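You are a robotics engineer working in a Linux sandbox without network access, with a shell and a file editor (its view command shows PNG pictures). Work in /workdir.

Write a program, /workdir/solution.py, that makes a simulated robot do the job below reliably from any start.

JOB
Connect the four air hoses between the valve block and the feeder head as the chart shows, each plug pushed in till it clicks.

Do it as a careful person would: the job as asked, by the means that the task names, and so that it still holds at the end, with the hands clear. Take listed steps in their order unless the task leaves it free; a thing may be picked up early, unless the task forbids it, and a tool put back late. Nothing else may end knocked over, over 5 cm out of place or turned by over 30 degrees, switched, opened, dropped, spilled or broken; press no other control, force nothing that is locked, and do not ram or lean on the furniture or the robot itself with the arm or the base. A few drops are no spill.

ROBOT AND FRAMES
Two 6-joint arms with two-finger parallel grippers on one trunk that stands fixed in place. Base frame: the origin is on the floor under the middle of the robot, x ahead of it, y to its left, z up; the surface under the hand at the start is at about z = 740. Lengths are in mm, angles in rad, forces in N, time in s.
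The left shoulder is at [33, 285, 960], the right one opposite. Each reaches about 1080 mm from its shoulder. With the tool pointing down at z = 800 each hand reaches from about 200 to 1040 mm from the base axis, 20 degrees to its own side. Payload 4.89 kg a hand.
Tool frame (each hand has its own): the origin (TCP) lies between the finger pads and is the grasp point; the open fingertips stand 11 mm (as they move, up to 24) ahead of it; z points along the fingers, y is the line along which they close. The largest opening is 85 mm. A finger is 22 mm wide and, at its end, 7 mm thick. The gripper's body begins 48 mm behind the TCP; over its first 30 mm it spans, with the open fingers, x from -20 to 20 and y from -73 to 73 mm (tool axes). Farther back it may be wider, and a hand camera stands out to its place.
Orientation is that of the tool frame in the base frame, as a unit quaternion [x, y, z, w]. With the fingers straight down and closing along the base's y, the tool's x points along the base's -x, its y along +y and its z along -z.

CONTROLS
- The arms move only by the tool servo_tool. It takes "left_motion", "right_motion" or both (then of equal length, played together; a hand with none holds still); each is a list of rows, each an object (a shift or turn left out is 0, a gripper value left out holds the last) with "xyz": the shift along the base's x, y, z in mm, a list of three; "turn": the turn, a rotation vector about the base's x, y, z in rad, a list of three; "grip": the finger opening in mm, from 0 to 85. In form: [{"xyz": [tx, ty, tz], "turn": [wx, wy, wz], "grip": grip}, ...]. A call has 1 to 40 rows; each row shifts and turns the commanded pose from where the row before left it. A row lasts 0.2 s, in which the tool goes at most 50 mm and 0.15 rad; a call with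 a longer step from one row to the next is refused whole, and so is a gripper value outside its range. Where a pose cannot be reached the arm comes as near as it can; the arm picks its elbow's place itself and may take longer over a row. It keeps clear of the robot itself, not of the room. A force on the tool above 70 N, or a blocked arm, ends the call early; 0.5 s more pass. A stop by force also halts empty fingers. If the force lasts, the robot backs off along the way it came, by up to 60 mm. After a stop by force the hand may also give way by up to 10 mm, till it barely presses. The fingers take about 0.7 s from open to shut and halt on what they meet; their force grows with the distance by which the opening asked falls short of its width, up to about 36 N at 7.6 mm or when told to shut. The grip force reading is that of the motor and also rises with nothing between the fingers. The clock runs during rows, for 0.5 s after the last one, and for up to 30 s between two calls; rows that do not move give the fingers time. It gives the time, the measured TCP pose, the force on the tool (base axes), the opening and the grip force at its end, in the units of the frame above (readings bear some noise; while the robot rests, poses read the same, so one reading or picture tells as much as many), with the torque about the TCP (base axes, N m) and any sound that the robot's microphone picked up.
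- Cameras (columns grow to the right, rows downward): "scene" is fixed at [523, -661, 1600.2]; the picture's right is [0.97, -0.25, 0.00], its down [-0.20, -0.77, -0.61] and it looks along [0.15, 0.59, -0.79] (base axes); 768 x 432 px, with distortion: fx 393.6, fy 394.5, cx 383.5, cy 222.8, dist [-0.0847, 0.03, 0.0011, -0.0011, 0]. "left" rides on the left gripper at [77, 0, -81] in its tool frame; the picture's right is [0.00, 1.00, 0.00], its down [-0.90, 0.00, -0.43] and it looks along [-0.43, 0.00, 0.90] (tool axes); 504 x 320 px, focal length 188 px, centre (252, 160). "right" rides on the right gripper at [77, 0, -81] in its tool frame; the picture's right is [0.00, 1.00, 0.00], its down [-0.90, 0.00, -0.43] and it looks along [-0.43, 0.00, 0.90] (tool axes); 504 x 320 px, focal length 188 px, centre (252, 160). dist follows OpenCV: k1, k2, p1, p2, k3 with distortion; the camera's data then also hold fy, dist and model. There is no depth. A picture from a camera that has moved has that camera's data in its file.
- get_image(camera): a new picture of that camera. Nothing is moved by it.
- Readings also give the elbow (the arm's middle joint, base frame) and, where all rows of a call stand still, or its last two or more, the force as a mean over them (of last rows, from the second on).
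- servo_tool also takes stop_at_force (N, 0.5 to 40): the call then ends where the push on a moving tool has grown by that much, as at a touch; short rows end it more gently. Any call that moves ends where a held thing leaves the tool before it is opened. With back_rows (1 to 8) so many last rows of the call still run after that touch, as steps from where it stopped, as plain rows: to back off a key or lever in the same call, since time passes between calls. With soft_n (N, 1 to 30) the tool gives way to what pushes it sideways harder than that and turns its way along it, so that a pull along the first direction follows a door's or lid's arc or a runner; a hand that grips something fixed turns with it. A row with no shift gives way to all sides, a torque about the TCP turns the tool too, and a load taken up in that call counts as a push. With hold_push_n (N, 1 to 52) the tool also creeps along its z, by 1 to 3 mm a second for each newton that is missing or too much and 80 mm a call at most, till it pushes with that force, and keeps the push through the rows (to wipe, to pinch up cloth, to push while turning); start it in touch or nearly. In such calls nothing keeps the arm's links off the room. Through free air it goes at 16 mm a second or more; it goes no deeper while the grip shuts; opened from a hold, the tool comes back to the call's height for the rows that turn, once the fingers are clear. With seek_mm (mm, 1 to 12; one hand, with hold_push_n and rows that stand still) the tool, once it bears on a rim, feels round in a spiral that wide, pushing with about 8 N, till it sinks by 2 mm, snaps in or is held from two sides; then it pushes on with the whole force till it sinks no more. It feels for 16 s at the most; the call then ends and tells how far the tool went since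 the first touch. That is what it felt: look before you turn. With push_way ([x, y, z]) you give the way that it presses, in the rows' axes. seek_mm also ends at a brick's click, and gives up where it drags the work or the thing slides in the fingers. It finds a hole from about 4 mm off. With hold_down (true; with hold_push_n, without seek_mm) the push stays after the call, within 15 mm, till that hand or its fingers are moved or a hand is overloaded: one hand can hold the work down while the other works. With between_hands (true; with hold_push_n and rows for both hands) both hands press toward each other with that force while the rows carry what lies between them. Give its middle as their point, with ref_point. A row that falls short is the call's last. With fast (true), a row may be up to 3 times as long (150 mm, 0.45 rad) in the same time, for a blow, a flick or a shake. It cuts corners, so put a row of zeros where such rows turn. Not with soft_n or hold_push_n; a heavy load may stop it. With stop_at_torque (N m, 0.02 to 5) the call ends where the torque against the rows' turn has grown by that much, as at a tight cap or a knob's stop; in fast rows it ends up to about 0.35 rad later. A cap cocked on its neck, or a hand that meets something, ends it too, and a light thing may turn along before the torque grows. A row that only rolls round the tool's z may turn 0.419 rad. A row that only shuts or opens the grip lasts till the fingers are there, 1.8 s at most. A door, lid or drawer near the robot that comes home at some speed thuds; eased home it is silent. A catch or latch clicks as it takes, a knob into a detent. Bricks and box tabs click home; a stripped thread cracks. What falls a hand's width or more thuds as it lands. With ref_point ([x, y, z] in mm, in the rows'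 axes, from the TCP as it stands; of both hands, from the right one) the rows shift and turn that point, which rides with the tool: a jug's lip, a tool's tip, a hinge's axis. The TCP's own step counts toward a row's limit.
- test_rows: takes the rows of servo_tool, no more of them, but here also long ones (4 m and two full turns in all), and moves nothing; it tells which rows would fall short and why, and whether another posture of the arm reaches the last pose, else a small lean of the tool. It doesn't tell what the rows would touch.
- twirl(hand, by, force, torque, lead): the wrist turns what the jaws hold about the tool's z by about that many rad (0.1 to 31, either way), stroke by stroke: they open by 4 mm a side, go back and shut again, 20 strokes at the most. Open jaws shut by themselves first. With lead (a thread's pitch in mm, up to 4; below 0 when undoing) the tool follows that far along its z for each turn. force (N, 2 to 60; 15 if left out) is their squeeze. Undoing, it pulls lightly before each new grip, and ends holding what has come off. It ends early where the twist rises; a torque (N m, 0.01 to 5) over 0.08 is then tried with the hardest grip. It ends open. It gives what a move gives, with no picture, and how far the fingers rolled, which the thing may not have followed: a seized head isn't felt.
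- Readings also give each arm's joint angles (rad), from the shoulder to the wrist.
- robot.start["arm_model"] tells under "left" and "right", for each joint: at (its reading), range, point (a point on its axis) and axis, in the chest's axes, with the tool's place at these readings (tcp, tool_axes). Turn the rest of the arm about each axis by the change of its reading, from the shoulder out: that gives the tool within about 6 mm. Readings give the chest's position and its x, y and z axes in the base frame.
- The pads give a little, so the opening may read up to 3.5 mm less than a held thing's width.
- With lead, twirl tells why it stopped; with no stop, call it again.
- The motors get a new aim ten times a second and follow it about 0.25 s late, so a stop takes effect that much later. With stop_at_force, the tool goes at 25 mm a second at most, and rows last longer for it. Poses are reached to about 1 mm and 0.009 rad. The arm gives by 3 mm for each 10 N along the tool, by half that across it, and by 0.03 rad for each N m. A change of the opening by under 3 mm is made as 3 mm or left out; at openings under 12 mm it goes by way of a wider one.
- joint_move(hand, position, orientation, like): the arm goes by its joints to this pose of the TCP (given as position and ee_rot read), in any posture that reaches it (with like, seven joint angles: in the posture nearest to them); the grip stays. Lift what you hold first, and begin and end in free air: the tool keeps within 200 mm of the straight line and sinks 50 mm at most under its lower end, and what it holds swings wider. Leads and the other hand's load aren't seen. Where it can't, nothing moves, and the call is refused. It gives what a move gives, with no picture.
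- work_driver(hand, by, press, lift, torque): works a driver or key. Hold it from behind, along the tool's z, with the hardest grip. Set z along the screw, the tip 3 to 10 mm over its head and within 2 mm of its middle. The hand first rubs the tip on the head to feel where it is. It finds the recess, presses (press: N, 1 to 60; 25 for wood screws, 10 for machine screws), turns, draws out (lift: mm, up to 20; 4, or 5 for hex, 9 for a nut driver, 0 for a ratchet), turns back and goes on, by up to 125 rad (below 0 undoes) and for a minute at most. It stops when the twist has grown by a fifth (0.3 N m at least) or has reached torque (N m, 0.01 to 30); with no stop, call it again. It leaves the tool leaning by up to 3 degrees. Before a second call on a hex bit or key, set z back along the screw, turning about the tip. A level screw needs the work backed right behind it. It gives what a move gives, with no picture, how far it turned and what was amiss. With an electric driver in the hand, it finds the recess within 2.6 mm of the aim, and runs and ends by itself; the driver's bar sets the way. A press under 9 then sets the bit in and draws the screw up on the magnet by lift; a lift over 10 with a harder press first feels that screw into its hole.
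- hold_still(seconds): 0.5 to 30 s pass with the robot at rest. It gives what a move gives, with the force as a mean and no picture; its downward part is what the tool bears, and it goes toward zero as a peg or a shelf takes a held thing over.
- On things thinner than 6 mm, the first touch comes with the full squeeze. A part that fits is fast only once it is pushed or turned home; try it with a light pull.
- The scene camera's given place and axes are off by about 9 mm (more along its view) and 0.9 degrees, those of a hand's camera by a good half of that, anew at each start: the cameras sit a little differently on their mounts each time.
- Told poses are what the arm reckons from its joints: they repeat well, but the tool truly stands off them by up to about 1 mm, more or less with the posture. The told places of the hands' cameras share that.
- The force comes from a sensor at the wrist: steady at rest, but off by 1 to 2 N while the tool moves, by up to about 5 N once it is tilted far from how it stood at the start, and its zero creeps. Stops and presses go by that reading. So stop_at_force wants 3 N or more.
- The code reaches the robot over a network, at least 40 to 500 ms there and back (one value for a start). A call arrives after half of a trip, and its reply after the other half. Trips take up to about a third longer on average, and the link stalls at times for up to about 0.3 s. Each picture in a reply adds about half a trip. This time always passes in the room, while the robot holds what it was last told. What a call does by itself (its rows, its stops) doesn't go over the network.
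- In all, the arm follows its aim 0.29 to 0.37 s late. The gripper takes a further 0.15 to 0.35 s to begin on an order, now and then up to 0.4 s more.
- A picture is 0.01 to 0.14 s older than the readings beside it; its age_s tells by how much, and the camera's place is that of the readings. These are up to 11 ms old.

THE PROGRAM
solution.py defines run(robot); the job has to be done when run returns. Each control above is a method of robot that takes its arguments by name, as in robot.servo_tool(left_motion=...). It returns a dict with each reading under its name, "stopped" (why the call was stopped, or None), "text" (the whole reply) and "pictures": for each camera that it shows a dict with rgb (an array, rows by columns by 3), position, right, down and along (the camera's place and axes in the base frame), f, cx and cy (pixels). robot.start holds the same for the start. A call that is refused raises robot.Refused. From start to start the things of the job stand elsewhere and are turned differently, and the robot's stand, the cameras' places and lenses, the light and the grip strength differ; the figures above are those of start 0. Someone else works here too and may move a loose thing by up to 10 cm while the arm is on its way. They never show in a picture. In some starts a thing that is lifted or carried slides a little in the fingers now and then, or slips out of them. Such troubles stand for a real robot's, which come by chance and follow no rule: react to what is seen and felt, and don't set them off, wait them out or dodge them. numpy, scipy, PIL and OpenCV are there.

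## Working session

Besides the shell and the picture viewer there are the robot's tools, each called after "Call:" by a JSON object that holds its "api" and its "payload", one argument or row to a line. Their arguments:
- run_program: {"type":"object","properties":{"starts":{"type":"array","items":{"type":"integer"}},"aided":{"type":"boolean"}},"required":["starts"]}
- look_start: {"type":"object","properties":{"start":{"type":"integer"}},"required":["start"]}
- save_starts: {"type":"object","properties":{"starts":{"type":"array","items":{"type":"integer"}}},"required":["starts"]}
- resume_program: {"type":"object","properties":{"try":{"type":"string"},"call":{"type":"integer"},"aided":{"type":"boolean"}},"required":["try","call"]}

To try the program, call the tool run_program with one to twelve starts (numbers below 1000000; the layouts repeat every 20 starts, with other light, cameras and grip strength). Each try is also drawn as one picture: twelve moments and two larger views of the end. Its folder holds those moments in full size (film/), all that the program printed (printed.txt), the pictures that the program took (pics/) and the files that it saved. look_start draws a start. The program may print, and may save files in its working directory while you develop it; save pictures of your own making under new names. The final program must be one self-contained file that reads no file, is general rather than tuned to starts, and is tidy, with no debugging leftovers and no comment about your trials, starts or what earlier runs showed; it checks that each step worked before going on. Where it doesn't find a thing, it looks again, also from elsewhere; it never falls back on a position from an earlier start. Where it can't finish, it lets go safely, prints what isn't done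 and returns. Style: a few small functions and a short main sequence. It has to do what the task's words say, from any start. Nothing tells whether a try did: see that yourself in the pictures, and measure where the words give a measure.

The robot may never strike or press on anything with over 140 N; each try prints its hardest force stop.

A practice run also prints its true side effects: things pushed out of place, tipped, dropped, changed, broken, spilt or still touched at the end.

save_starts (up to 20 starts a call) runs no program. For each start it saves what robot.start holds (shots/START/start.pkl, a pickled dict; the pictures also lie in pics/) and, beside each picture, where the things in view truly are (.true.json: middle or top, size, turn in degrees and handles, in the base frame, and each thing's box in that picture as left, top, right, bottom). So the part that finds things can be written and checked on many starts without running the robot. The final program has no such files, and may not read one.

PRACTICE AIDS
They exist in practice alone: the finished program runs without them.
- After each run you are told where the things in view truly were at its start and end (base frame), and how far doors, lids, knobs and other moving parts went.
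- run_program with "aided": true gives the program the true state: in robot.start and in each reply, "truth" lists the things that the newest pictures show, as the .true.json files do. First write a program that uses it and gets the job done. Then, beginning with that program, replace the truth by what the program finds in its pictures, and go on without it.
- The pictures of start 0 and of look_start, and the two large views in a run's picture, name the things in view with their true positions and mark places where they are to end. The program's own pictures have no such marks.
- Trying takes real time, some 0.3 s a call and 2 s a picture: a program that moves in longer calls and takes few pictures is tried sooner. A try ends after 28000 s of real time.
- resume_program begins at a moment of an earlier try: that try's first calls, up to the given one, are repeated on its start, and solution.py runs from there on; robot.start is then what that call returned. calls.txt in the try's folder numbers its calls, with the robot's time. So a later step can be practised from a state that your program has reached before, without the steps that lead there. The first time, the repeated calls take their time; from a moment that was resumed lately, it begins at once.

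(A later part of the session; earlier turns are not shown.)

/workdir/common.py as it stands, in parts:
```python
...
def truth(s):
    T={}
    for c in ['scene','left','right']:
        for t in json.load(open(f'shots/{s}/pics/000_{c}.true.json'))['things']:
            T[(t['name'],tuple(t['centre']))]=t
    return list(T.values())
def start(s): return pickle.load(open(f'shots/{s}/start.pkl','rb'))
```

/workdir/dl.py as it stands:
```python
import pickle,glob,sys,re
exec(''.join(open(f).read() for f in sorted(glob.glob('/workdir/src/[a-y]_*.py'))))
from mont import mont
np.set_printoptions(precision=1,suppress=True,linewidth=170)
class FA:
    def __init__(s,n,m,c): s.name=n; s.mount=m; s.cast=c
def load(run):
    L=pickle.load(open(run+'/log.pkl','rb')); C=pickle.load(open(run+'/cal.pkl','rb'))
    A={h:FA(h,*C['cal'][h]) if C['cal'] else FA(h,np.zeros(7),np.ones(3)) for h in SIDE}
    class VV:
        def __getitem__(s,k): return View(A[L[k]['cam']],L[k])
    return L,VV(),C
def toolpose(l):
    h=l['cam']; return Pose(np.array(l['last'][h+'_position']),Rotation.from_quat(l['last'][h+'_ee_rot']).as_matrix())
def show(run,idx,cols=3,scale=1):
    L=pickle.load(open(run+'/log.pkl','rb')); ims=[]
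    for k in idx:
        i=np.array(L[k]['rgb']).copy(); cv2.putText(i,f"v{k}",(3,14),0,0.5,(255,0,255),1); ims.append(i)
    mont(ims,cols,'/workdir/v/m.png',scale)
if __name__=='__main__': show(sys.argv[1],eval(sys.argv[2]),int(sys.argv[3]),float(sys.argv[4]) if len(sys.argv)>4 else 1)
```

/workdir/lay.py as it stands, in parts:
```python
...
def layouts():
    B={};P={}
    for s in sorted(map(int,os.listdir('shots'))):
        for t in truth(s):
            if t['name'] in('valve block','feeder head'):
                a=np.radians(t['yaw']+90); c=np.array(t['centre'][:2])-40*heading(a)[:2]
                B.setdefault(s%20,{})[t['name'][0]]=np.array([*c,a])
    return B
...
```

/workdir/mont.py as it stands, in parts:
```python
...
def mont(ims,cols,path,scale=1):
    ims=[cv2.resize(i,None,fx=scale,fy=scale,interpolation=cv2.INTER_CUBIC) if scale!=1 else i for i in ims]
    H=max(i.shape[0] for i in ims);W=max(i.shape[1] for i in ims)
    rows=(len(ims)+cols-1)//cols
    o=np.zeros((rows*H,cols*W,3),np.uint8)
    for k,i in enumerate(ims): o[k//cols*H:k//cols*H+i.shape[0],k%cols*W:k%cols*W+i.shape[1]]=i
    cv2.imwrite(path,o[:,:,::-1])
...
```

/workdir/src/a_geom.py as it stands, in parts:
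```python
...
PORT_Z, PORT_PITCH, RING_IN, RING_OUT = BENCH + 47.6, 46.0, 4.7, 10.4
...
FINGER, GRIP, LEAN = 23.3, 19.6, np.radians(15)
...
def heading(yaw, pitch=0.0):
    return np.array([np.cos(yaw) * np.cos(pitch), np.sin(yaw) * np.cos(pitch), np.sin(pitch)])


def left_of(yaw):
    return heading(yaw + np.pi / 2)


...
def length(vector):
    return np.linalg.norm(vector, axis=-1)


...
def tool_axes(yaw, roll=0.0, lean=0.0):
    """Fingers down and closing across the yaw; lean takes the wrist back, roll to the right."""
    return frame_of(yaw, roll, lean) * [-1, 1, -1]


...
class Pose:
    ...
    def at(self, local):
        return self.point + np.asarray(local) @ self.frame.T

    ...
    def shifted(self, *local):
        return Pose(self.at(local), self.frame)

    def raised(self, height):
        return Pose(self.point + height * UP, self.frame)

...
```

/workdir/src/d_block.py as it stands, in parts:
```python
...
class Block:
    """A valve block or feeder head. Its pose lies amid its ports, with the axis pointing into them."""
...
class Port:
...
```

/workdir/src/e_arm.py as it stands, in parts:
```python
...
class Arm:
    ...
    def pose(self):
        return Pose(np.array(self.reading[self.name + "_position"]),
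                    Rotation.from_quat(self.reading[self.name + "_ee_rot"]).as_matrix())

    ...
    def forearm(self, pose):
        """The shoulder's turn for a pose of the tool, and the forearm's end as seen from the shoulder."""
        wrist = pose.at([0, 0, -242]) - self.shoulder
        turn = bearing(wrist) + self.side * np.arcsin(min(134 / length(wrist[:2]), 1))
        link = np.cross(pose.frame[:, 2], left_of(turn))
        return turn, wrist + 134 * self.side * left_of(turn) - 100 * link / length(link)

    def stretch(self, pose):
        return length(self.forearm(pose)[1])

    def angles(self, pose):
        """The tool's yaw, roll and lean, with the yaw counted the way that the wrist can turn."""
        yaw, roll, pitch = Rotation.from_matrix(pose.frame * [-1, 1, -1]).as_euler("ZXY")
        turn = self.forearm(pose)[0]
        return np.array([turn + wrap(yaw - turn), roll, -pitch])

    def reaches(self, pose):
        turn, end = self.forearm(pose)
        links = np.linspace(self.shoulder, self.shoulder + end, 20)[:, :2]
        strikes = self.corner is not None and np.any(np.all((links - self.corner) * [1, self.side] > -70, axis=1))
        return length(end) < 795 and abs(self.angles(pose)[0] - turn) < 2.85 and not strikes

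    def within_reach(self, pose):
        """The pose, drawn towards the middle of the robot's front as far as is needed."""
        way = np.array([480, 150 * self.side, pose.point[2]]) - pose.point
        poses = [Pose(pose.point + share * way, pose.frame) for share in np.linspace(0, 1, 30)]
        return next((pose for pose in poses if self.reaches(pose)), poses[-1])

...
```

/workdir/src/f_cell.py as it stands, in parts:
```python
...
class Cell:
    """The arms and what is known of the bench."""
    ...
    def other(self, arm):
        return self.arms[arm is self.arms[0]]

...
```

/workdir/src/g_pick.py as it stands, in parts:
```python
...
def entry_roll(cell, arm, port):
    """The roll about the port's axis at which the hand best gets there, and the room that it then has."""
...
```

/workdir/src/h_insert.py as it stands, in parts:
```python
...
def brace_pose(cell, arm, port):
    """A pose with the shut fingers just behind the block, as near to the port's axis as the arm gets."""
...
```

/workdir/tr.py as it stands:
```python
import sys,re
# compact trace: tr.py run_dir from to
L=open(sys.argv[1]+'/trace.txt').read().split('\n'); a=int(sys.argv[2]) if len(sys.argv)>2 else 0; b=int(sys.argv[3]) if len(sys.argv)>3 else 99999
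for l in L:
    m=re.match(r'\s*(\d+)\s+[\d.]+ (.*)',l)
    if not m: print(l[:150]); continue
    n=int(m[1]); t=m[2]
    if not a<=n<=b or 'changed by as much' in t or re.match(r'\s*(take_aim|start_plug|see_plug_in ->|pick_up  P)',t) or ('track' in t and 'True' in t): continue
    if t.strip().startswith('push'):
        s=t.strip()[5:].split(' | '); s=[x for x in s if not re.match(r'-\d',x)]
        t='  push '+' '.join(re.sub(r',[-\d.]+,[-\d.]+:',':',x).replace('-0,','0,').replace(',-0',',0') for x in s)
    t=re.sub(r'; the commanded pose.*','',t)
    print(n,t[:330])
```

View /workdir/v/m.png

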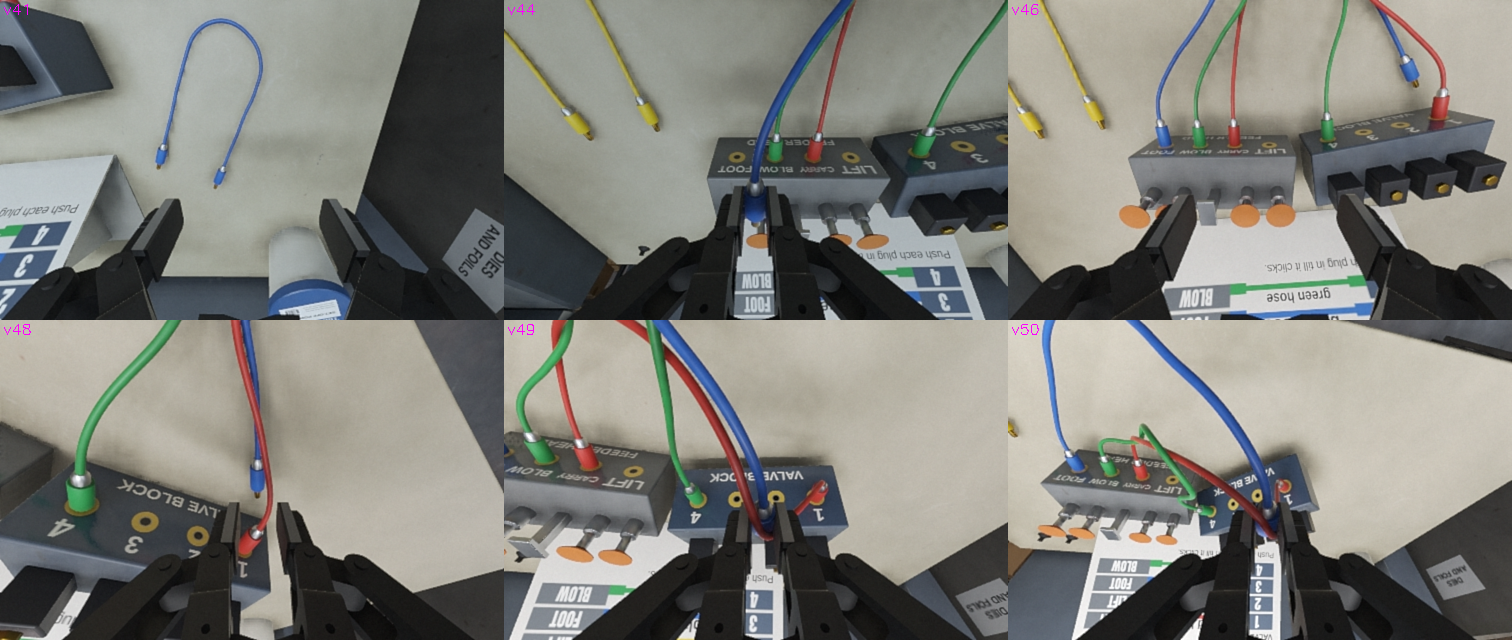

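```bash
cd /workdir && cat lay.py common.py mont.py; ls . v shots | head -100
```

```text
from common import *
import os,cv2
from p_base import *
def layouts():
    B={};P={}
    for s in sorted(map(int,os.listdir('shots'))):
        for t in truth(s):
            if t['name'] in('valve block','feeder head'):
                a=np.radians(t['yaw']+90); c=np.array(t['centre'][:2])-40*heading(a)[:2]
                B.setdefault(s%20,{})[t['name'][0]]=np.array([*c,a])
    return B
if __name__=='__main__':
    B=layouts()
    from mont import mont
    ims=[]
    for s in range(20):
        im=np.full((240,380,3),255,np.uint8); px=lambda p:(int(190-(p[1]-30)/3),int(240-(p[0]-340)/3))
        txt=''
        for k,b in B[s].items():
            n=heading(b[2]);l=left_of(b[2]);o=np.array([*b[:2],0])
            cv2.polylines(im,[np.array([px(o+u*l+v*n) for u,v in((100,0),(100,80),(-100,80),(-100,0))])],True,(0,0,0))
            for p in ports(b): cv2.line(im,px(p),px(p-50*n),(150,150,150))
        for t in truth(s):
            if 'plug' in t['name']:
                h=heading(np.radians(t['yaw']+90)); c=np.array(t['centre'])
                col={'r':(255,0,0),'g':(0,160,0),'b':(0,0,255),'y':(220,190,0)}[t['name'][0]]
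                cv2.line(im,px(c+24*h),px(c-24*h),col,4); cv2.line(im,px(c),px(c-150*h),col,1)
        cv2.putText(im,str(s),(5,20),0,.6,(0,0,0),2); ims.append(im)
        if len(B[s])==2:
            v,f=B[s]['v'],B[s]['f']
            def clear(p,a,b):
                n=heading(b[2]);l=left_of(b[2]);o=np.array([*b[:2],0]); out=[]
                for d in(13,35,60,110):
                    q=p-d*heading(a)-o; out.append(int(np.hypot(max(abs(q@l)-100,0),max(abs(q@n-40)-40,0))))
                return out
            V,F=ports(v),ports(f)
            print(s,'V4',clear(V[3],v[2],f),'LIFT',clear(F[0],f[2],v),'L->FOOT',int(np.hypot(*(F[3][:2]-[60,420]))),'R->V2',int(np.hypot(*(V[1][:2]-[60,-420]))),'spans',[int(np.linalg.norm(V[i]-F[j])) for i,j in((0,1),(1,0),(2,3),(3,2))])
    mont(ims,4,'v/m.png')
import json,pickle,numpy as np
def truth(s):
    T={}
    for c in ['scene','left','right']:
        for t in json.load(open(f'shots/{s}/pics/000_{c}.true.json'))['things']:
            T[(t['name'],tuple(t['centre']))]=t
    return list(T.values())
def start(s): return pickle.load(open(f'shots/{s}/start.pkl','rb'))
import sys,pickle,cv2,numpy as np
def mont(ims,cols,path,scale=1):
    ims=[cv2.resize(i,None,fx=scale,fy=scale,interpolation=cv2.INTER_CUBIC) if scale!=1 else i for i in ims]
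    H=max(i.shape[0] for i in ims);W=max(i.shape[1] for i in ims)
    rows=(len(ims)+cols-1)//cols
    o=np.zeros((rows*H,cols*W,3),np.uint8)
    for k,i in enumerate(ims): o[k//cols*H:k//cols*H+i.shape[0],k%cols*W:k%cols*W+i.shape[1]]=i
    cv2.imwrite(path,o[:,:,::-1])
if __name__=='__main__':
    L=pickle.load(open(sys.argv[1]+'/log.pkl','rb'))
    idx=eval(sys.argv[2]); ims=[]
    for k in idx:
        i=np.array(L[k]['rgb']).copy(); cv2.putText(i,f"{k} {L[k]['tag']}",(3,12),0,0.4,(255,0,0),1); ims.append(i)
    mont(ims,int(sys.argv[3]),'v/m.png',float(sys.argv[4]) if len(sys.argv)>4 else 1)
.:
ba1.py
build.sh
common.py
devlib.py
dl.py
ed.py
exp1.py
exp2.py
exp3.py
exp4.py
exp5.py
exp6.py
exp7.py
exp8.py
lay.py
m1.py
m2.py
m3.py
m4.py
mont.py
p_base.py
p_dev.py
pics
runs
shots
solution.py
src
start0
t1.py
t2.py
t3.py
t4.py
t5.py
t6.py
t7.py
tr.py
v

shots:
0
1
10
11
12
13
14
15
16
17
18
19
2
23
25
26
28
3
30
31
33
38
4
43
45
46
48
5
53
58
6
7
8
9

v:
g.png
m.png
m2.png
sc0.png
sc1.png
sc2.png
sc3.png
sc4.png
```

```bash
cd /workdir && python3 lay.py; python3 -c "
from common import *
for t in truth(0): print(t)" | cut -c1-260
```

```text
0 V4 [72, 79, 93, 131] LIFT [63, 63, 71, 105] L->FOOT 878 R->V2 854 spans [274, 188, 271, 184]
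1 V4 [80, 94, 113, 150] LIFT [47, 34, 34, 67] L->FOOT 731 R->V2 894 spans [259, 179, 248, 162]
2 V4 [50, 60, 79, 122] LIFT [47, 54, 71, 113] L->FOOT 882 R->V2 699 spans [261, 169, 261, 169]
3 V4 [86, 98, 115, 156] LIFT [72, 69, 73, 100] L->FOOT 934 R->V2 797 spans [289, 199, 287, 196]
4 V4 [83, 100, 121, 166] LIFT [60, 61, 63, 90] L->FOOT 861 R->V2 831 spans [279, 189, 279, 189]
5 V4 [58, 52, 46, 60] LIFT [98, 116, 138, 184] L->FOOT 824 R->V2 968 spans [272, 184, 278, 192]
6 V4 [83, 99, 117, 152] LIFT [45, 30, 26, 59] L->FOOT 868 R->V2 963 spans [256, 178, 242, 157]
7 V4 [96, 113, 134, 180] LIFT [59, 51, 44, 62] L->FOOT 785 R->V2 854 spans [277, 192, 270, 182]
8 V4 [76, 91, 110, 154] LIFT [63, 65, 72, 104] L->FOOT 819 R->V2 918 spans [279, 188, 280, 189]
9 V4 [72, 83, 101, 141] LIFT [53, 49, 55, 90] L->FOOT 713 R->V2 844 spans [267, 183, 262, 174]
10 V4 [116, 138, 163, 213] LIFT [17, 12, 14, 19] L->FOOT 890 R->V2 776 spans [250, 169, 253, 174]
11 V4 [58, 65, 81, 121] LIFT [60, 69, 85, 127] L->FOOT 829 R->V2 871 spans [272, 180, 272, 180]
12 V4 [72, 87, 107, 151] LIFT [60, 64, 72, 106] L->FOOT 931 R->V2 832 spans [276, 184, 277, 186]
14 V4 [91, 106, 125, 168] LIFT [69, 64, 63, 86] L->FOOT 894 R->V2 819 spans [287, 198, 284, 193]
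15 V4 [69, 74, 85, 121] LIFT [74, 85, 102, 144] L->FOOT 831 R->V2 891 spans [284, 192, 283, 191]
16 V4 [105, 124, 147, 194] LIFT [51, 46, 41, 48] L->FOOT 897 R->V2 789 spans [275, 190, 269, 182]
17 V4 [44, 51, 68, 111] LIFT [48, 59, 77, 121] L->FOOT 799 R->V2 835 spans [256, 165, 256, 166]
18 V4 [67, 62, 67, 97] LIFT [81, 91, 107, 146] L->FOOT 848 R->V2 819 spans [277, 188, 282, 195]
19 V4 [66, 78, 97, 140] LIFT [56, 57, 67, 104] L->FOOT 876 R->V2 887 spans [273, 182, 272, 180]
{'name': 'red hose', 'centre': [652.0, 181.0, 746.0], 'corners': [[595.0, 87.0, 747.0], [693.0, 68.0, 747.0], [698.0, 236.0, 750.0], [615.0, 251.0, 742.0]], 'top_z': 751.0, 'box': [391, 129, 483, 181]}
{'name': 'red plug', 'centre': [689.0, 46.0, 747.0], 'size': [15.0, 15.0, 49.0], 'yaw': 169.0, 'tilt': 90, 'foot_top_z': [740.0, 755.0], 'box': [370, 167, 391, 175]}
{'name': 'red plug', 'centre': [590.0, 64.0, 747.0], 'size': [15.0, 15.0, 49.0], 'yaw': 169.0, 'tilt': 90, 'foot_top_z': [740.0, 755.0], 'box': [391, 126, 414, 135]}
{'name': 'yellow hose', 'centre': [580.0, -433.0, 743.0], 'corners': [[500.0, -432.0, 743.0], [526.0, -492.0, 743.0], [697.0, -436.0, 747.0], [658.0, -344.0, 747.0]], 'top_z': 747.0, 'box': [134, 84, 215, 175]}
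{'name': 'yellow plug', 'centre': [678.0, -335.0, 747.0], 'size': [15.0, 15.0, 49.0], 'yaw': -67.0, 'tilt': 90, 'foot_top_z': [740.0, 755.0], 'box': [212, 159, 224, 177]}
{'name': 'yellow plug', 'centre': [718.0, -427.0, 747.0], 'size': [15.0, 15.0, 49.0], 'yaw': -66.0, 'tilt': 90, 'foot_top_z': [740.0, 755.0], 'box': [175, 174, 189, 191]}
{'name': 'blue hose', 'centre': [609.0, 238.0, 743.0], 'corners': [[531.0, 231.0, 743.0], [565.0, 170.0, 743.0], [725.0, 254.0, 747.0], [671.0, 338.0, 747.0]], 'top_z': 747.0, 'box': [447, 99, 504, 184]}
{'name': 'blue plug', 'centre': [689.0, 350.0, 747.0], 'size': [15.0, 15.0, 49.0], 'yaw': -57.0, 'tilt': 90, 'foot_top_z': [740.0, 755.0]}
{'name': 'blue plug', 'centre': [744.0, 266.0, 747.0], 'size': [15.0, 15.0, 49.0], 'yaw': -57.0, 'tilt': 90, 'foot_top_z': [740.0, 755.0], 'box': [457, 183, 468, 198]}
{'name': 'green hose', 'centre': [549.0, -201.0, 743.0], 'corners': [[496.0, -261.0, 743.0], [564.0, -277.0, 742.0], [629.0, -114.0, 747.0], [533.0, -84.0, 747.0]], 'top_z': 747.0, 'box': [237, 79, 337, 148]}
{'name': 'green plug', 'centre': [540.0, -63.0, 747.0], 'size': [15.0, 15.0, 49.0], 'yaw': -17.0, 'tilt': 90, 'foot_top_z': [740.0, 755.0], 'box': [336, 101, 359, 112]}
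{'name': 'green plug', 'centre': [635.0, -93.0, 747.0], 'size': [15.0, 15.0, 49.0], 'yaw': -17.0, 'tilt': 90, 'foot_top_z': [740.0, 755.0], 'box': [315, 145, 336, 155]}
{'name': 'feeder head', 'centre': [749.0, -157.0, 805.0], 'size': [200.0, 80.0, 130.0], 'yaw': -117.0, 'tilt': 0, 'foot_top_z': [740.0, 870.0], 'box': [249, 164, 336, 251]}
{'name': 'valve block', 'centre': [773.0, 95.0, 801.0], 'size': [200.0, 80.0, 123.0], 'yaw': -80.0, 'tilt': 0, 'foot_top_z': [740.0, 863.0], 'box': [350, 180, 471, 246]}
```

View /workdir/v/m.png

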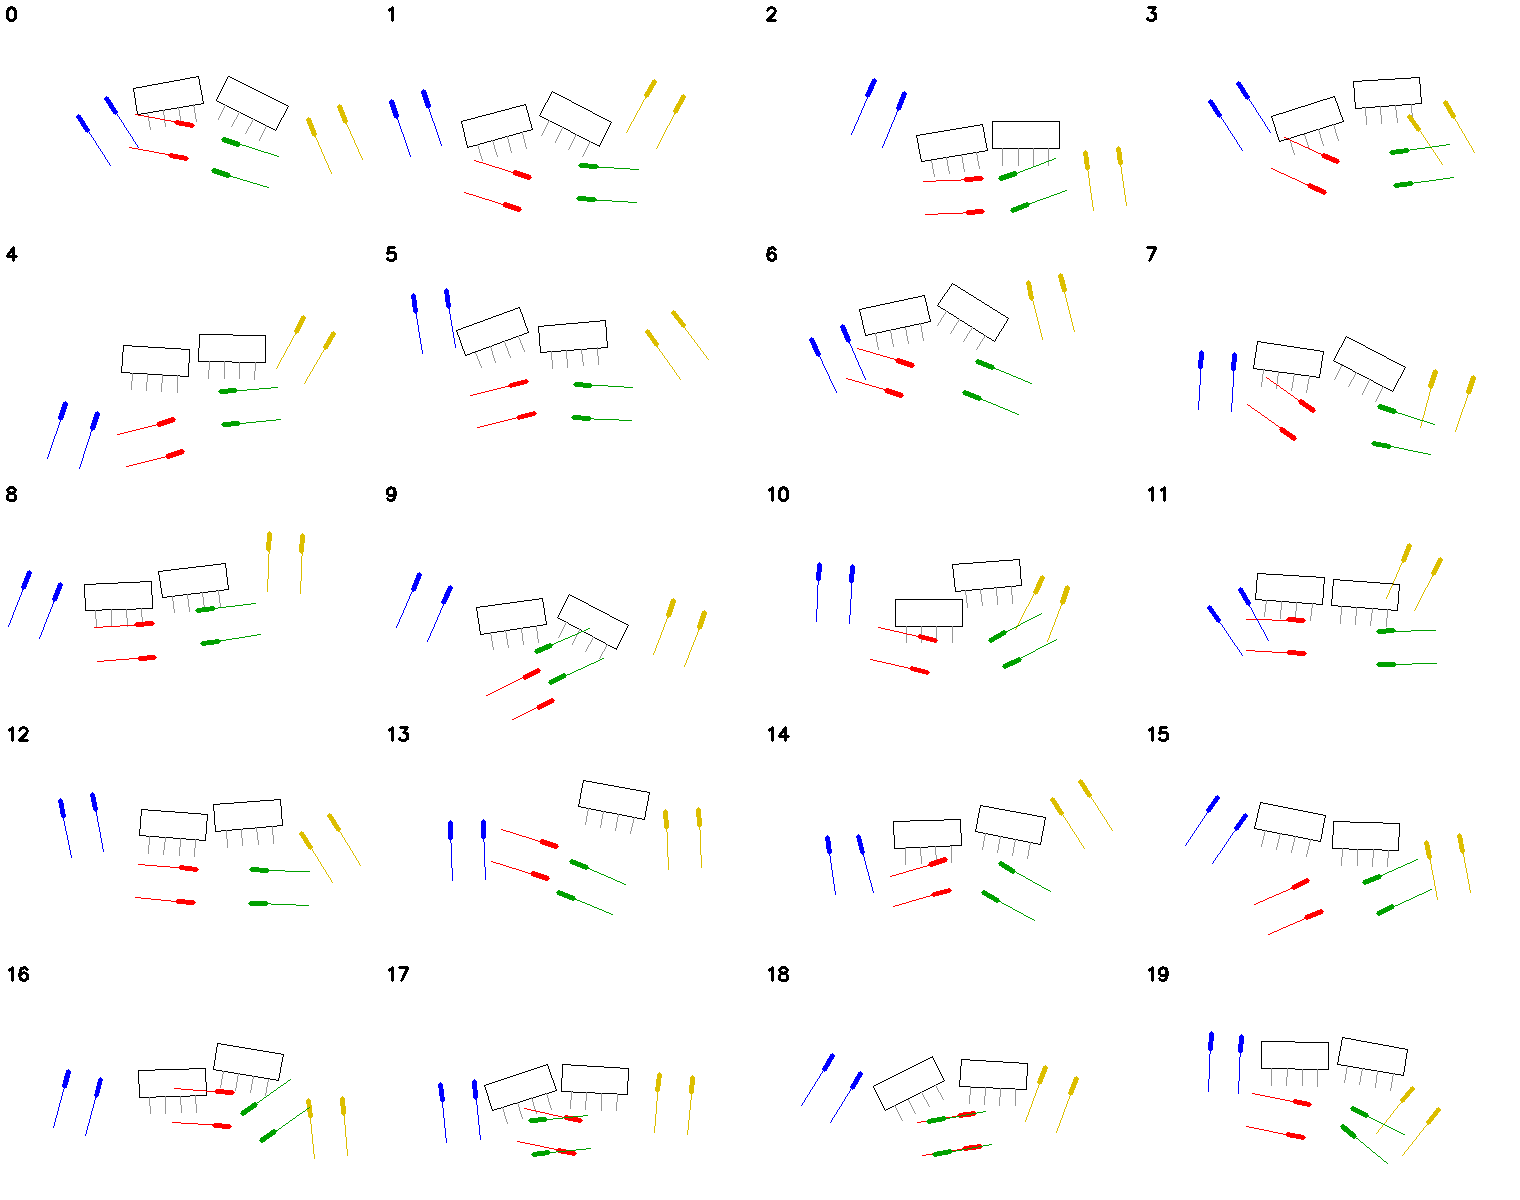

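```bash
cd /workdir && python3 tr.py runs/013_start1 | head -50 | cut -c1-260; echo; python3 tr.py runs/013_start5 | head -50 | cut -c1-260; head -c 600 runs/013_start5/calls.txt
```

```text
31 survey [B(643.6,239.7,787.7 y15.0) B(666.3,31.4,787.5 y-26.5)][[545.19, 723.28] [545.19, -469.64]][[-1.928, -0.489, 4.129, -0.003, 0.006, -0.005, 0.001, 1.0, 1.0, 0.99], [6.362, 2.471, 6.07, -0.0, -0.002, 0.002, -0.001, 0.96, 1.0, 1.04]]
31 connect  [red@1 red@CARRY]
38  fit [v13 v14] P(438.9,206.7,747.0 y-107.3 p-1.2 s0.81) moved[-0.45, 1.23, -0.38] err[-0.01, -0.92, 0.02] dy-0.3 truepitch0
38  fit [v13 v14] P(534.3,177.0,747.1 y-106.7 p-1.4 s0.81) moved[-0.63, 0.61, -0.26] err[-0.52, -0.57, 0.13] dy0.3 truepitch0
41   fit [v13 v14 v15] P(438.7,206.7,746.9 y-107.2 p-1.0 s0.81) moved[0.04, -0.16, -0.1] err[0.03, -1.08, -0.08] dy-0.2 truepitch0
45   touch_down -> 0.25
46  pick_up -> G(left [-107.0, 0.0, 15.0] o24.0 True w14.8)
46  bring_to  left red@CARRY
50   fit [v16] P(628.9,51.4,887.5 y-26.9 p0.3 s0.89) moved[-0.57, 0.61, 0.02] err[-1.35, 0.7, -0.51] dy0.1 truepitch0 free [-2.39, 0.58, 1.27]-0.2
71   push 0.1:0,0,0 2.0:0,0,0 2.0:3,2,1 4.1:4,2,1 4.5:6,2,1 6.4:4,0,1 7.6:6,-1,2 8.1:8,0,0 9.1:11,0,0 9.7:13,1,1 11.6:12,1,0 12.7:13,1,0snap 12.7:1,0,-3
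79  fit [v18 v19] P(650.2,110.2,746.7 y-44.2 p1.3 s0.82) moved[0.16, 1.31, -0.73] err[-0.32, 0.31, -1.32] dy-0.2 truepitch0
82   fit [v18 v19 v20] P(649.8,110.1,747.5 y-44.1 p0.3 s0.81) moved[-0.24, -0.35, 0.81] err[-0.55, -0.04, -0.52] dy-0.1 truepitch0
86   touch_down -> -0.32
87  pick_up -> G(left [-44.0, 15.0, 0.0] o24.0 False w14.8)
87  lay_down  left [v18 v19] red@1 red@CARRY
87   free_spot -> P(570.0,40.3,747.4 y-44.7 p0.0 s0.00)
100  fit [v21 v22] P(656.5,97.4,746.5 y-12.1 p0.9 s0.83) moved[-0.74, -0.41, -0.94] err[-0.24, 0.86, -1.54] dy-0.1 truepitch0
107   fit [v21 v22 v23] P(655.7,97.1,747.5 y-12.1 p1.2 s0.82) moved[-0.7, -0.49, 1.06] err[-0.93, 0.38, -0.47] dy-0.1 truepitch0
111   touch_down -> 0.22
112  pick_up -> G(left [-22.0, 0.0, 30.0] o27.0 False w14.8)
112  lay_down  left [v21 v22] red@1 red@CARRY
112   free_spot -> P(585.4,156.4,747.4 y-22.0 p0.0 s0.00)
122  fit [v24 v25] P(606.9,172.3,747.3 y10.4 p-0.6 s0.85) moved[-1.49, -0.57, -0.06] err[-0.52, 0.89, -0.66] dy0.4 truepitch0
125   fit [v24 v25 v26] P(606.9,172.5,747.1 y10.3 p-0.2 s0.85) moved[0.08, 0.11, -0.27] err[-0.45, 0.99, -0.93] dy0.3 truepitch0
129   touch_down -> 0.15
130  pick_up -> G(left [10.0, 0.0, 15.0] o24.0 True w14.8)
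130  bring_to  left red@1
134   fit [v27] P(590.3,273.9,888.0 y16.3 p-1.2 s0.89) moved[-0.44, 0.55, 0.02] err[-1.09, 0.92, 0.0] dy1.3 truepitch0 free [-3.05, 0.52, 1.8]-2.2
155   push 1.4:0,0,0 2.9:2,1,0 3.9:4,1,0 4.4:6,1,1 6.2:6,1,1 7.5:7,1,1 7.8:9,1,0 8.0:12,0,2 9.0:14,0,1 9.4:17,2,1 9.8:20,1,1 9.9:2,-1,-3
158  press_home  red@1
167    fit [v29 v30] P(610.2,302.0,787.3 y14.2 p1.4 s0.88) moved[-1.13, 0.84, -0.09] err[0.49, -0.5, -0.66] dy0.2 truepitch0
174   !! press_home: the left hand fell short of its goal
174  let_go 
177  press_home  red@1
186    fit [v31 v32] P(609.9,301.4,787.4 y16.0 p1.1 s0.88) moved[-1.16, -0.06, 0.05] err[0.29, -0.05, -0.57] dy1.0 truepitch0
193   !! press_home: the left hand fell short of its goal
193  let_go 
196  press_home  red@1
205    fit [v33 v34] P(610.1,301.8,787.4 y14.4 p1.6 s0.89) moved[-1.13, 0.63, 0.01] err[0.35, -0.74, -0.56] dy0.4 truepitch1
212   !! press_home: the left hand fell short of its goal
212  let_go 
215  press_home  red@1
224    fit [v35 v36] P(610.1,301.3,787.5 y16.1 p1.5 s0.88) moved[-1.19, -0.16, 0.03] err[0.46, -0.18, -0.43] dy0.1 truepitch1
231   !! press_home: the left hand fell short of its goal
231  let_go 
234  press_home  red@1
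243    fit [v37 v38] P(610.3,301.5,787.3 y16.2 p1.4 s0.89) moved[-1.08, -0.03, -0.22] err[0.7, -0.01, -0.72] dy0.2 truepitch1
250   !! press_home: the left hand fell short of its goal
250  let_go 
253 connect  [green@4 green@BLOW]

31 survey [B(747.7,247.2,787.6 y20.5) B(730.3,17.1,787.8 y4.6)][[647.25, 721.52] [647.25, -473.27]][[0.013, -6.552, 2.586, 0.0, -0.004, 0.002, 0.005, 1.03, 1.0, 0.93], [2.062, 5.704, 7.63, 0.003, 0.01, -0.008, 0.001, 1.03, 1.0, 0.93]]
31 connect  [red@1 red@CARRY]
38  fit [v13 v14] P(532.6,162.3,747.0 y-76.2 p-0.5 s0.85) moved[-0.06, -0.34, -0.45] err[1.13, -0.12, -0.04] dy-0.2 truepitch0
38  fit [v13 v14] P(629.9,186.0,746.7 y-76.0 p-0.4 s0.84) moved[-1.86, -0.7, -0.68] err[0.52, 0.37, -0.27] dy-0.0 truepitch0
41   fit [v13 v14 v15] P(532.5,162.2,747.1 y-76.2 p-0.8 s0.86) moved[0.06, -0.11, 0.11] err[1.19, -0.23, 0.08] dy-0.2 truepitch0
45   touch_down -> 0.55
46  pick_up -> G(left [-76.0, 0.0, 15.0] o24.0 True w14.7)
46  bring_to  left red@CARRY
50   fit [v16] P(687.5,13.0,887.8 y4.6 p-0.7 s0.84) moved[-1.01, -1.08, 0.01] err[-0.06, -0.74, -0.23] dy-0.4 truepitch0 free [-2.68, -1.07, 1.07]-1.3
70   push 0.3:0,0,0 1.5:0,0,0 2.9:2,0,0 4.0:4,-1,0 5.6:3,-1,0 7.1:3,-1,0 7.7:6,1,1 8.0:7,1,0 9.0:10,-1,1 9.8:12,1,1 12.5:9,0,0snap 12.6:0,-1,-2
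78  fit [v18 v19] P(667.4,177.4,746.9 y18.7 p-0.9 s0.84) moved[-2.36, 0.33, -0.45] err[-0.47, -0.61, -1.06] dy-0.3 truepitch0
81   fit [v18 v19 v20] P(667.3,177.4,747.3 y18.5 p-0.4 s0.84) moved[-0.11, -0.03, 0.33] err[-0.59, -0.64, -0.73] dy-0.5 truepitch0
85   touch_down -> 0.45
86  pick_up -> G(left [19.0, 0.0, 15.0] o24.0 True w14.7)
86  bring_to  left red@1
90   fit [v21] P(691.7,274.2,888.0 y20.2 p-0.8 s0.87) moved[-0.76, -0.72, 0.01] err[-1.25, -0.53, 0.95] dy0.2 truepitch0 free [-2.2, -0.73, 0.92]-1.1
112   push 0.9:2,-1,1 2.3:3,0,0 3.1:5,0,1 4.8:5,0,1 6.3:6,0,0 6.8:8,1,1 7.4:11,0,1 7.7:12,0,1 8.6:16,1,0 8.7:17,-1,0 11.3:15,0,1 12.8:16,0,0snap 12.7:-1,-3,-4
115 connect  [green@4 green@BLOW]
123  fit [v23 v24] P(525.4,-7.4,747.3 y86.6 p-6.4 s0.83) moved[-0.57, 0.2, -0.14] err[-0.86, 0.46, -0.84] dy-0.4 truepitch0
123  fit [v23 v24] P(625.2,-12.8,747.5 y87.1 p-3.4 s0.77) moved[0.04, 0.32, 0.1] err[-1.36, 0.57, 0.42] dy0.1 truepitch0
129   fit [v23 v24 v25] P(525.6,-7.1,747.8 y86.8 p0.3 s0.80) moved[0.23, -0.21, 0.52] err[-0.66, 0.25, -0.25] dy-0.2 truepitch0
133   touch_down -> 0.45
134  pick_up -> G(left [87.0, 0.0, 15.0] o24.0 True w14.7)
134  bring_to  left green@4
138   fit [v26] P(723.1,188.0,888.0 y20.8 p-1.5 s0.82) moved[-2.79, -0.51, 0.0] err[-3.24, -1.02, 1.88] dy-0.2 truepitch0 free [-1.91, -0.56, -0.54]-1.2
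157   push 0.5:5,0,1 1.0:8,0,2 3.7:6,0,1 4.2:8,1,2 4.5:10,0,0 5.2:14,2,1 5.8:16,0,1 6.3:19,1,2 7.2:20,0,1 7.2:1,-3,-2
160  press_home  green@4
169    fit [v28 v29] P(755.3,176.6,787.7 y20.1 p1.1 s0.88) moved[-1.85, 0.32, -0.01] err[-0.51, -0.44, 0.76] dy0.1 truepitch2
187   push 6.6:0,0,0 6.6:3,-1,0 6.7:7,-1,1 6.7:14,-1,1 6.7:19,0,1 7.4:20,-2,1 11.1:21,0,0 12.6:21,0,1snap 12.6:-3,3,-2
193   !! press_home: the left hand fell short of its goal
193  let_go 
198  let_go 
203  let_go 
208  let_go 
213  let_go 
218  let_go 
223  let_go 
228  let_go 
231 connect  [blue@3 blue@FOOT]
233  let_go 
238  let_go 
243  let_go 
248  let_go 
253  let_go 
258  let_go 
263  let_go 
268  let_go 
273  let_go 
276 connect  [yellow@2 yellow@LIFT]
278  let_go 
1 2.0 s servo_tool
2 3.9 s servo_tool
3 6.8 s servo_tool
4 7.0 s get_image
5 8.9 s servo_tool
6 9.1 s get_image
7 10.9 s servo_tool
8 11.1 s get_image
9 13.1 s servo_tool
10 13.3 s get_image
11 15.8 s servo_tool
12 16.0 s get_image
13 18.5 s servo_tool
14 18.7 s get_image
15 21.1 s servo_tool
16 21.3 s get_image
17 23.4 s servo_tool
18 25.5 s servo_tool
19 27.4 s servo_tool
20 30.6 s servo_tool
21 30.8 s get_image
22 32.5 s servo_tool
23 32.8 s get_image
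24 34.7 s servo_tool
25 34.9 s get_image
26 37.5 s servo_tool
27 37.8 s get_image
28 40.3 s servo_tool
29 40.5 s get_image
30 42.8 s servo_toException ignored on flushing sys.stdout:
BrokenPipeError: [Errno 32] Broken pipe
```

```bash
cd /workdir && ls runs/013_start5/film runs/013_start1/film; python3 -c "
from common import *
import pprint
s=start(0); m=s['arm_model']['left']
for k,v in m.items(): print(k,v)
"; sed -n '172,176p;188,194p' runs/013_start1/calls.txt;  sed -n '188,194p' runs/013_start5/calls.txt
```

```text
runs/013_start1/film:
00_0s.png
01_37s.png
02_71s.png
03_105s.png
04_153s.png
05_213s.png
06_330s.png
07_456s.png
08_595s.png
09_697s.png
10_817s.png
11_931s.png

runs/013_start5/film:
00_0s.png
01_26s.png
02_48s.png
03_73s.png
04_96s.png
05_120s.png
06_151s.png
07_188s.png
08_232s.png
09_292s.png
10_360s.png
11_438s.png
at [0.19792, 0.04049, 0.0, 1.70152, 1.74097, 1.57045, 0.19687]
range [[-2.96706, 2.96706], [-1.65806, 1.95477], [0.0, 0.0], [0.03491, 2.86234], [-1.15192, 4.76475], [-2.96706, 2.96706], [-3.05433, 3.05433]]
point [[60.0, 420.0, 0.0], [32.9, 284.7, 0.0], [32.9, 284.7, 0.0], [75.5, 409.7, 424.7], [454.3, 333.8, 357.8], [429.3, 209.3, 357.8], [527.2, 189.6, 257.7]]
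axis [[0.0, 0.0, -1.0], [0.1966, 0.9805, 0.0], [0.0, 0.0, 0.0], [0.1966, 0.9805, 0.0], [-0.1966, -0.9805, 0.0], [0.9805, -0.1966, -0.0011], [0.0011, 0.0001, 1.0]]
slides [False, False, False, False, False, False, False]
tcp [527.1, 189.6, 115.7]
tool_axes [[-1.0, 0.001, 0.0011], [0.001, 1.0, -0.0001], [-0.0011, -0.0001, -1.0]]
172 255.9 s servo_tool
173 257.5 s servo_tool
174 258.5 s servo_tool
175 260.1 s servo_tool
176 261.1 s servo_tool
188 278.9 s servo_tool
189 279.9 s servo_tool
190 281.5 s servo_tool
191 283.5 s servo_tool
192 284.7 s servo_tool
193 285.7 s servo_tool
194 287.1 s servo_tool
188 291.8 s servo_tool
189 292.9 s servo_tool
190 294.9 s servo_tool
191 296.0 s servo_tool
192 298.0 s servo_tool
193 299.1 s servo_tool
194 300.8 s servo_tool
```

```bash
cd /workdir && python3 -c "
from mont import *
from PIL import Image
ims=[np.array(Image.open(f).convert('RGB')) for f in ['runs/013_start5/film/09_292s.png','runs/013_start5/film/11_438s.png']]
print(ims[0].shape)
mont(ims,2,'v/m.png',1)"
```

```text
(400, 640, 3)
```

View /workdir/v/m.png

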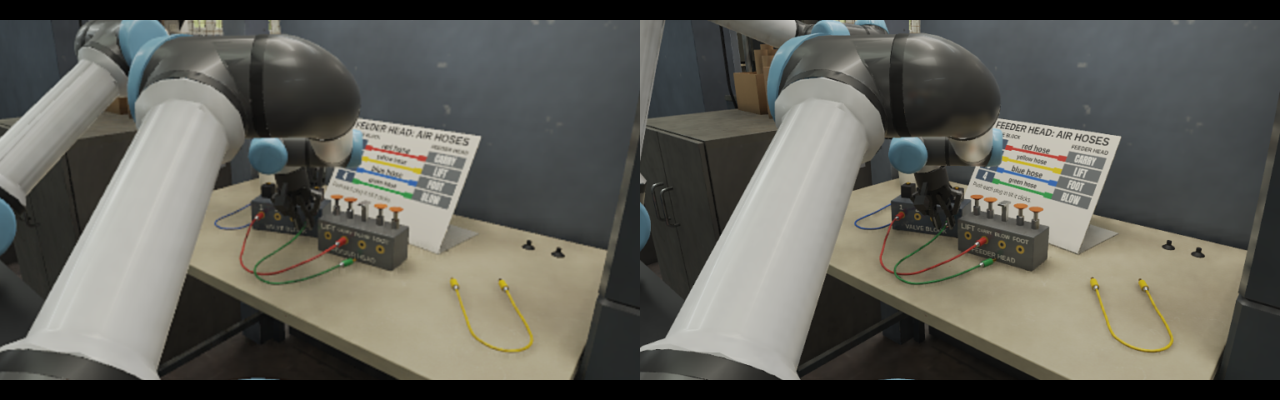

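```bash
cd /workdir && cat > caps.py <<'EOF'
from dl import *
from common import start,truth
import lay
class R:
    start=start(0)
def spheres(arm,pose):
    turn,end=arm.forearm(pose); s=arm.side; l=left_of(turn); u=heading(turn); B=arm.shoulder
    d=min(length(end),816.9); a=np.arccos((425**2+d*d-392**2)/(2*425*d)); e=np.arctan2(end[2],end@u)+a
    el=B+425*heading(turn,e); w1=B+end; w2=w1-134*s*l; w3=pose.at([0,0,-242])
    segs=[(B-138*s*l,el-138*s*l,50),(el-150*s*l,el-20*s*l,57),(el-7*s*l,w1-7*s*l,38),(w1+10*s*l,w2,40),(w2-0.3*(w3-w2),w3,40),(pose.at([0,0,-272]),pose.at([0,0,-90]),40),
          (pose.at([0,-35,-70]),pose.at([0,35,-70]),24),(pose.at([0,0,-60]),pose.at([0,0,10]),15),(pose.at([40,0,-100]),pose.at([85,0,-92]),22)]
    return np.vstack([np.c_[np.linspace(p,q,10),np.full(10,r)] for p,q,r in segs])
def gap(a,pa,b,pb):
    A,B=spheres(a,pa),spheres(b,pb); D=length(A[:,None,:3]-B[None,:,:3])-A[:,None,3]-B[None,:,3]
    i,j=np.unravel_index(D.argmin(),D.shape); return D.min(),i//10,j//10
def line(arm,p,q,n=14):
    return [Pose(x,tool_axes(*a)) for x,a in zip(np.linspace(p.point,q.point,n),np.linspace(arm.angles(p),arm.angles(q),n))]
def cell_of(s):
    c=Cell(R); B=lay.layouts()[s]; c.blocks=[Block([B[k][0],B[k][1],PORT_Z,B[k][2]]) for k in 'vf']; return c
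def pusher(port,roll=0):
    f=tool_axes(port.pose.yaw,roll,LEAN); return Pose(port.pose.at([-45,0,-2])-GRIP*f[:,2],f)
if __name__=='__main__':
    for s,k in((1,0),(5,3),(2,3)):
        c=cell_of(s); port=Port('x','red',c.blocks[0],k); L,Rr=c.arms; P=pusher(port); br=brace_pose(c,L,port)
        gate,home=(Pose(np.array([x,y,1060.]),tool_axes(0)) for x,y in((410,270),(370,460)))
        up=br.raised(130).shifted(0,0,-60); out=br.raised(100); out=out.raised(940-out.point[2])
        for n,(a,b) in dict(hg=(home,gate),gu=(gate,up),down=(up,br),og=(out,gate),hu=(home,up),old=(Pose(np.array([430,450,1080.]),tool_axes(0)),br.raised(160).shifted(0,0,-80))).items():
            print(s,n,min(gap(L,p,Rr,P) for p in line(L,a,b)))
EOF
python3 caps.py
```

```text
1 hg (np.float64(24.8353753935602), np.int64(7), np.int64(4))
1 gu (np.float64(-25.350898484469), np.int64(7), np.int64(4))
1 down (np.float64(43.67050012570253), np.int64(8), np.int64(6))
1 og (np.float64(-36.92502805250115), np.int64(7), np.int64(5))
1 hu (np.float64(76.24833099486807), np.int64(6), np.int64(5))
1 old (np.float64(91.43300987478895), np.int64(6), np.int64(5))
5 hg (np.float64(188.40209347597082), np.int64(6), np.int64(4))
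5 gu (np.float64(58.467947407499125), np.int64(6), np.int64(5))
5 down (np.float64(73.23378738882818), np.int64(8), np.int64(6))
5 og (np.float64(34.01652125562224), np.int64(6), np.int64(5))
5 hu (np.float64(117.30575261211223), np.int64(7), np.int64(5))
5 old (np.float64(136.86215390704618), np.int64(7), np.int64(5))
2 hg (np.float64(258.0091543981611), np.int64(6), np.int64(5))
2 gu (np.float64(135.23308819302846), np.int64(7), np.int64(5))
2 down (np.float64(73.23378738882808), np.int64(8), np.int64(6))
2 og (np.float64(98.5607702579413), np.int64(8), np.int64(5))
2 hu (np.float64(140.0105661097094), np.int64(8), np.int64(4))
2 old (np.float64(160.0121383130411), np.int64(8), np.int64(5))
```

```bash
cd /workdir && cat > caps2.py <<'EOF'
from caps import *
LB=lay.layouts()
for s in range(20):
    if len(LB[s])<2: continue
    c=cell_of(s); T=truth(s); mid=(c.blocks[0].place[1]+c.blocks[1].place[1])/2
    ch=[t for t in T if 'chart' in t['name']]
    front=min(min(np.array(t['corners'])[:,0]) for t in T if 'hose' in t['name'])-45
    for a in c.arms: a.corner=np.array([front+165,mid+a.side*590])
    out=[]
    for b,k in product(c.blocks,range(4)):
        port=Port('x','red',b,k); plans=[]
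        for arm in c.arms:
            roll,room=entry_roll(c,arm,port); brace=brace_pose(c,c.other(arm),port)
            plans.append((1e4*(room<0)+1e3*(brace is None)+arm.stretch(Pose(port.pose.point,tool_axes(0,0,LEAN))),arm,roll,brace))
        _,arm,roll,br=min(plans,key=lambda p:p[0]); h=c.other(arm)
        if br is None: out.append(f'{arm.name[0]} none   '); continue
        P=pusher(port,roll); home=Pose(np.array([370,460*h.side,1060.]),tool_axes(0)); up=br.raised(130).shifted(0,0,-60)
        way=line(h,home,up); bad=sum(not h.reaches(p) for p in way)
        g1=min(gap(h,h.within_reach(p),arm,P)[0] for p in way); g2=min(gap(h,p,arm,P)[0] for p in line(h,up,br.raised(70),5)+line(h,br.raised(70),br,4))
        out.append(f'{arm.name[0]}{g1:4.0f}{g2:4.0f}{"*" if bad else " "}')
    print(f'{s:2d} {front:.0f} {mid:4.0f}',' '.join(out))
EOF
python3 caps2.py
```

```text
 0 451  -25 r  88  44* r 117  73  l 123  64  l  90  44  l 140  73  l 140  73  l 139  73  l 103  44 
 1 400  135 r  76  44  r 100  73  r 113  73  r 123  73  l 115  61* l 140  73* l 127  73* r  77  73*
 2 336  -90 l 129  73  l 124  73  r 140  73* r 140  73* r 103  44  r 140  73  r 140  73  r 140  73*
 3 457  -30 r 103  44  l 118  81* l  96  73* r 140  73  r 103  44  r 140  77* r 160 100* l  52  44 
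 4 283   19 l 140  73  l 140  73  r 102  73  r 111  73  r 102  44  r 128  73  r 132  73* r 133  73*
 5 454  133 r 104  48  r  98  73  r 110  73  r  98  66  l 137  92* l 114  73* r 126  73  r 131  73*
 6 488   84 r 100  48  r  93  73  r 103  73  r 111  73* l 103  57* l 140  73* l 134  73* l 103  44*
 7 372   46 l 140  73  l 140  73  l 140  73  r  95  73  r  81  48  r  94  64  l 140  73* l 103  44*
 8 481  129 r  38  44  r  62  73  r  81  73  r  94  73  l 128  81* l 110  73* r 131  73  r 135  73 
 9 271   90 l 149  81* l 138  73* l 135  73* l 131  73* l 140  73* l 140  73* r  86  73  r  95  73 
10 448    4 l 140  73  r 113  73  r 121  73  r 129  73  r 162  71  r 148  77* r 131  73* r 152  92*
11 450   40 l 156  92* l 137  73* l 140  73  l 138  73  r 116  73  r 123  73  r 128  73  r 132  73*
12 464  -33 l 134  73* l 138  73  r 102  73  r 110  73  r 103  44  r 132  73* r 153  92* l  49  44 
14 401  -24 l 133  73* l 133  73* l 128  73  r 123  73  r  95  44  r 129  64  l 112  73  l  95  44 
15 365   40 l 150  81* l 140  73  l 140  73  l 140  73  l 127  73  l 120  73* r 132  73  r 136  73*
16 369  -28 l 139  73  l 135  73  r 122  73  r 129  73  r 136  54  r 130  64  l 110  73  l  93  44 
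17 421   62 r 102  44  r 128  73  l 128  87* l  93  44  l 133  73  r 124  73  r 128  73  r 133  73 
18 405   18 r 103  44  r 140  73  l 106  64* l  68  44* r 123  73  r 127  73  r 132  73* r 133  73*
19 391   22 r  65  44  l 160 100* l 135  77* l 126  73* r  91  44  r 124  64  l 117  73* l  85  44*
```

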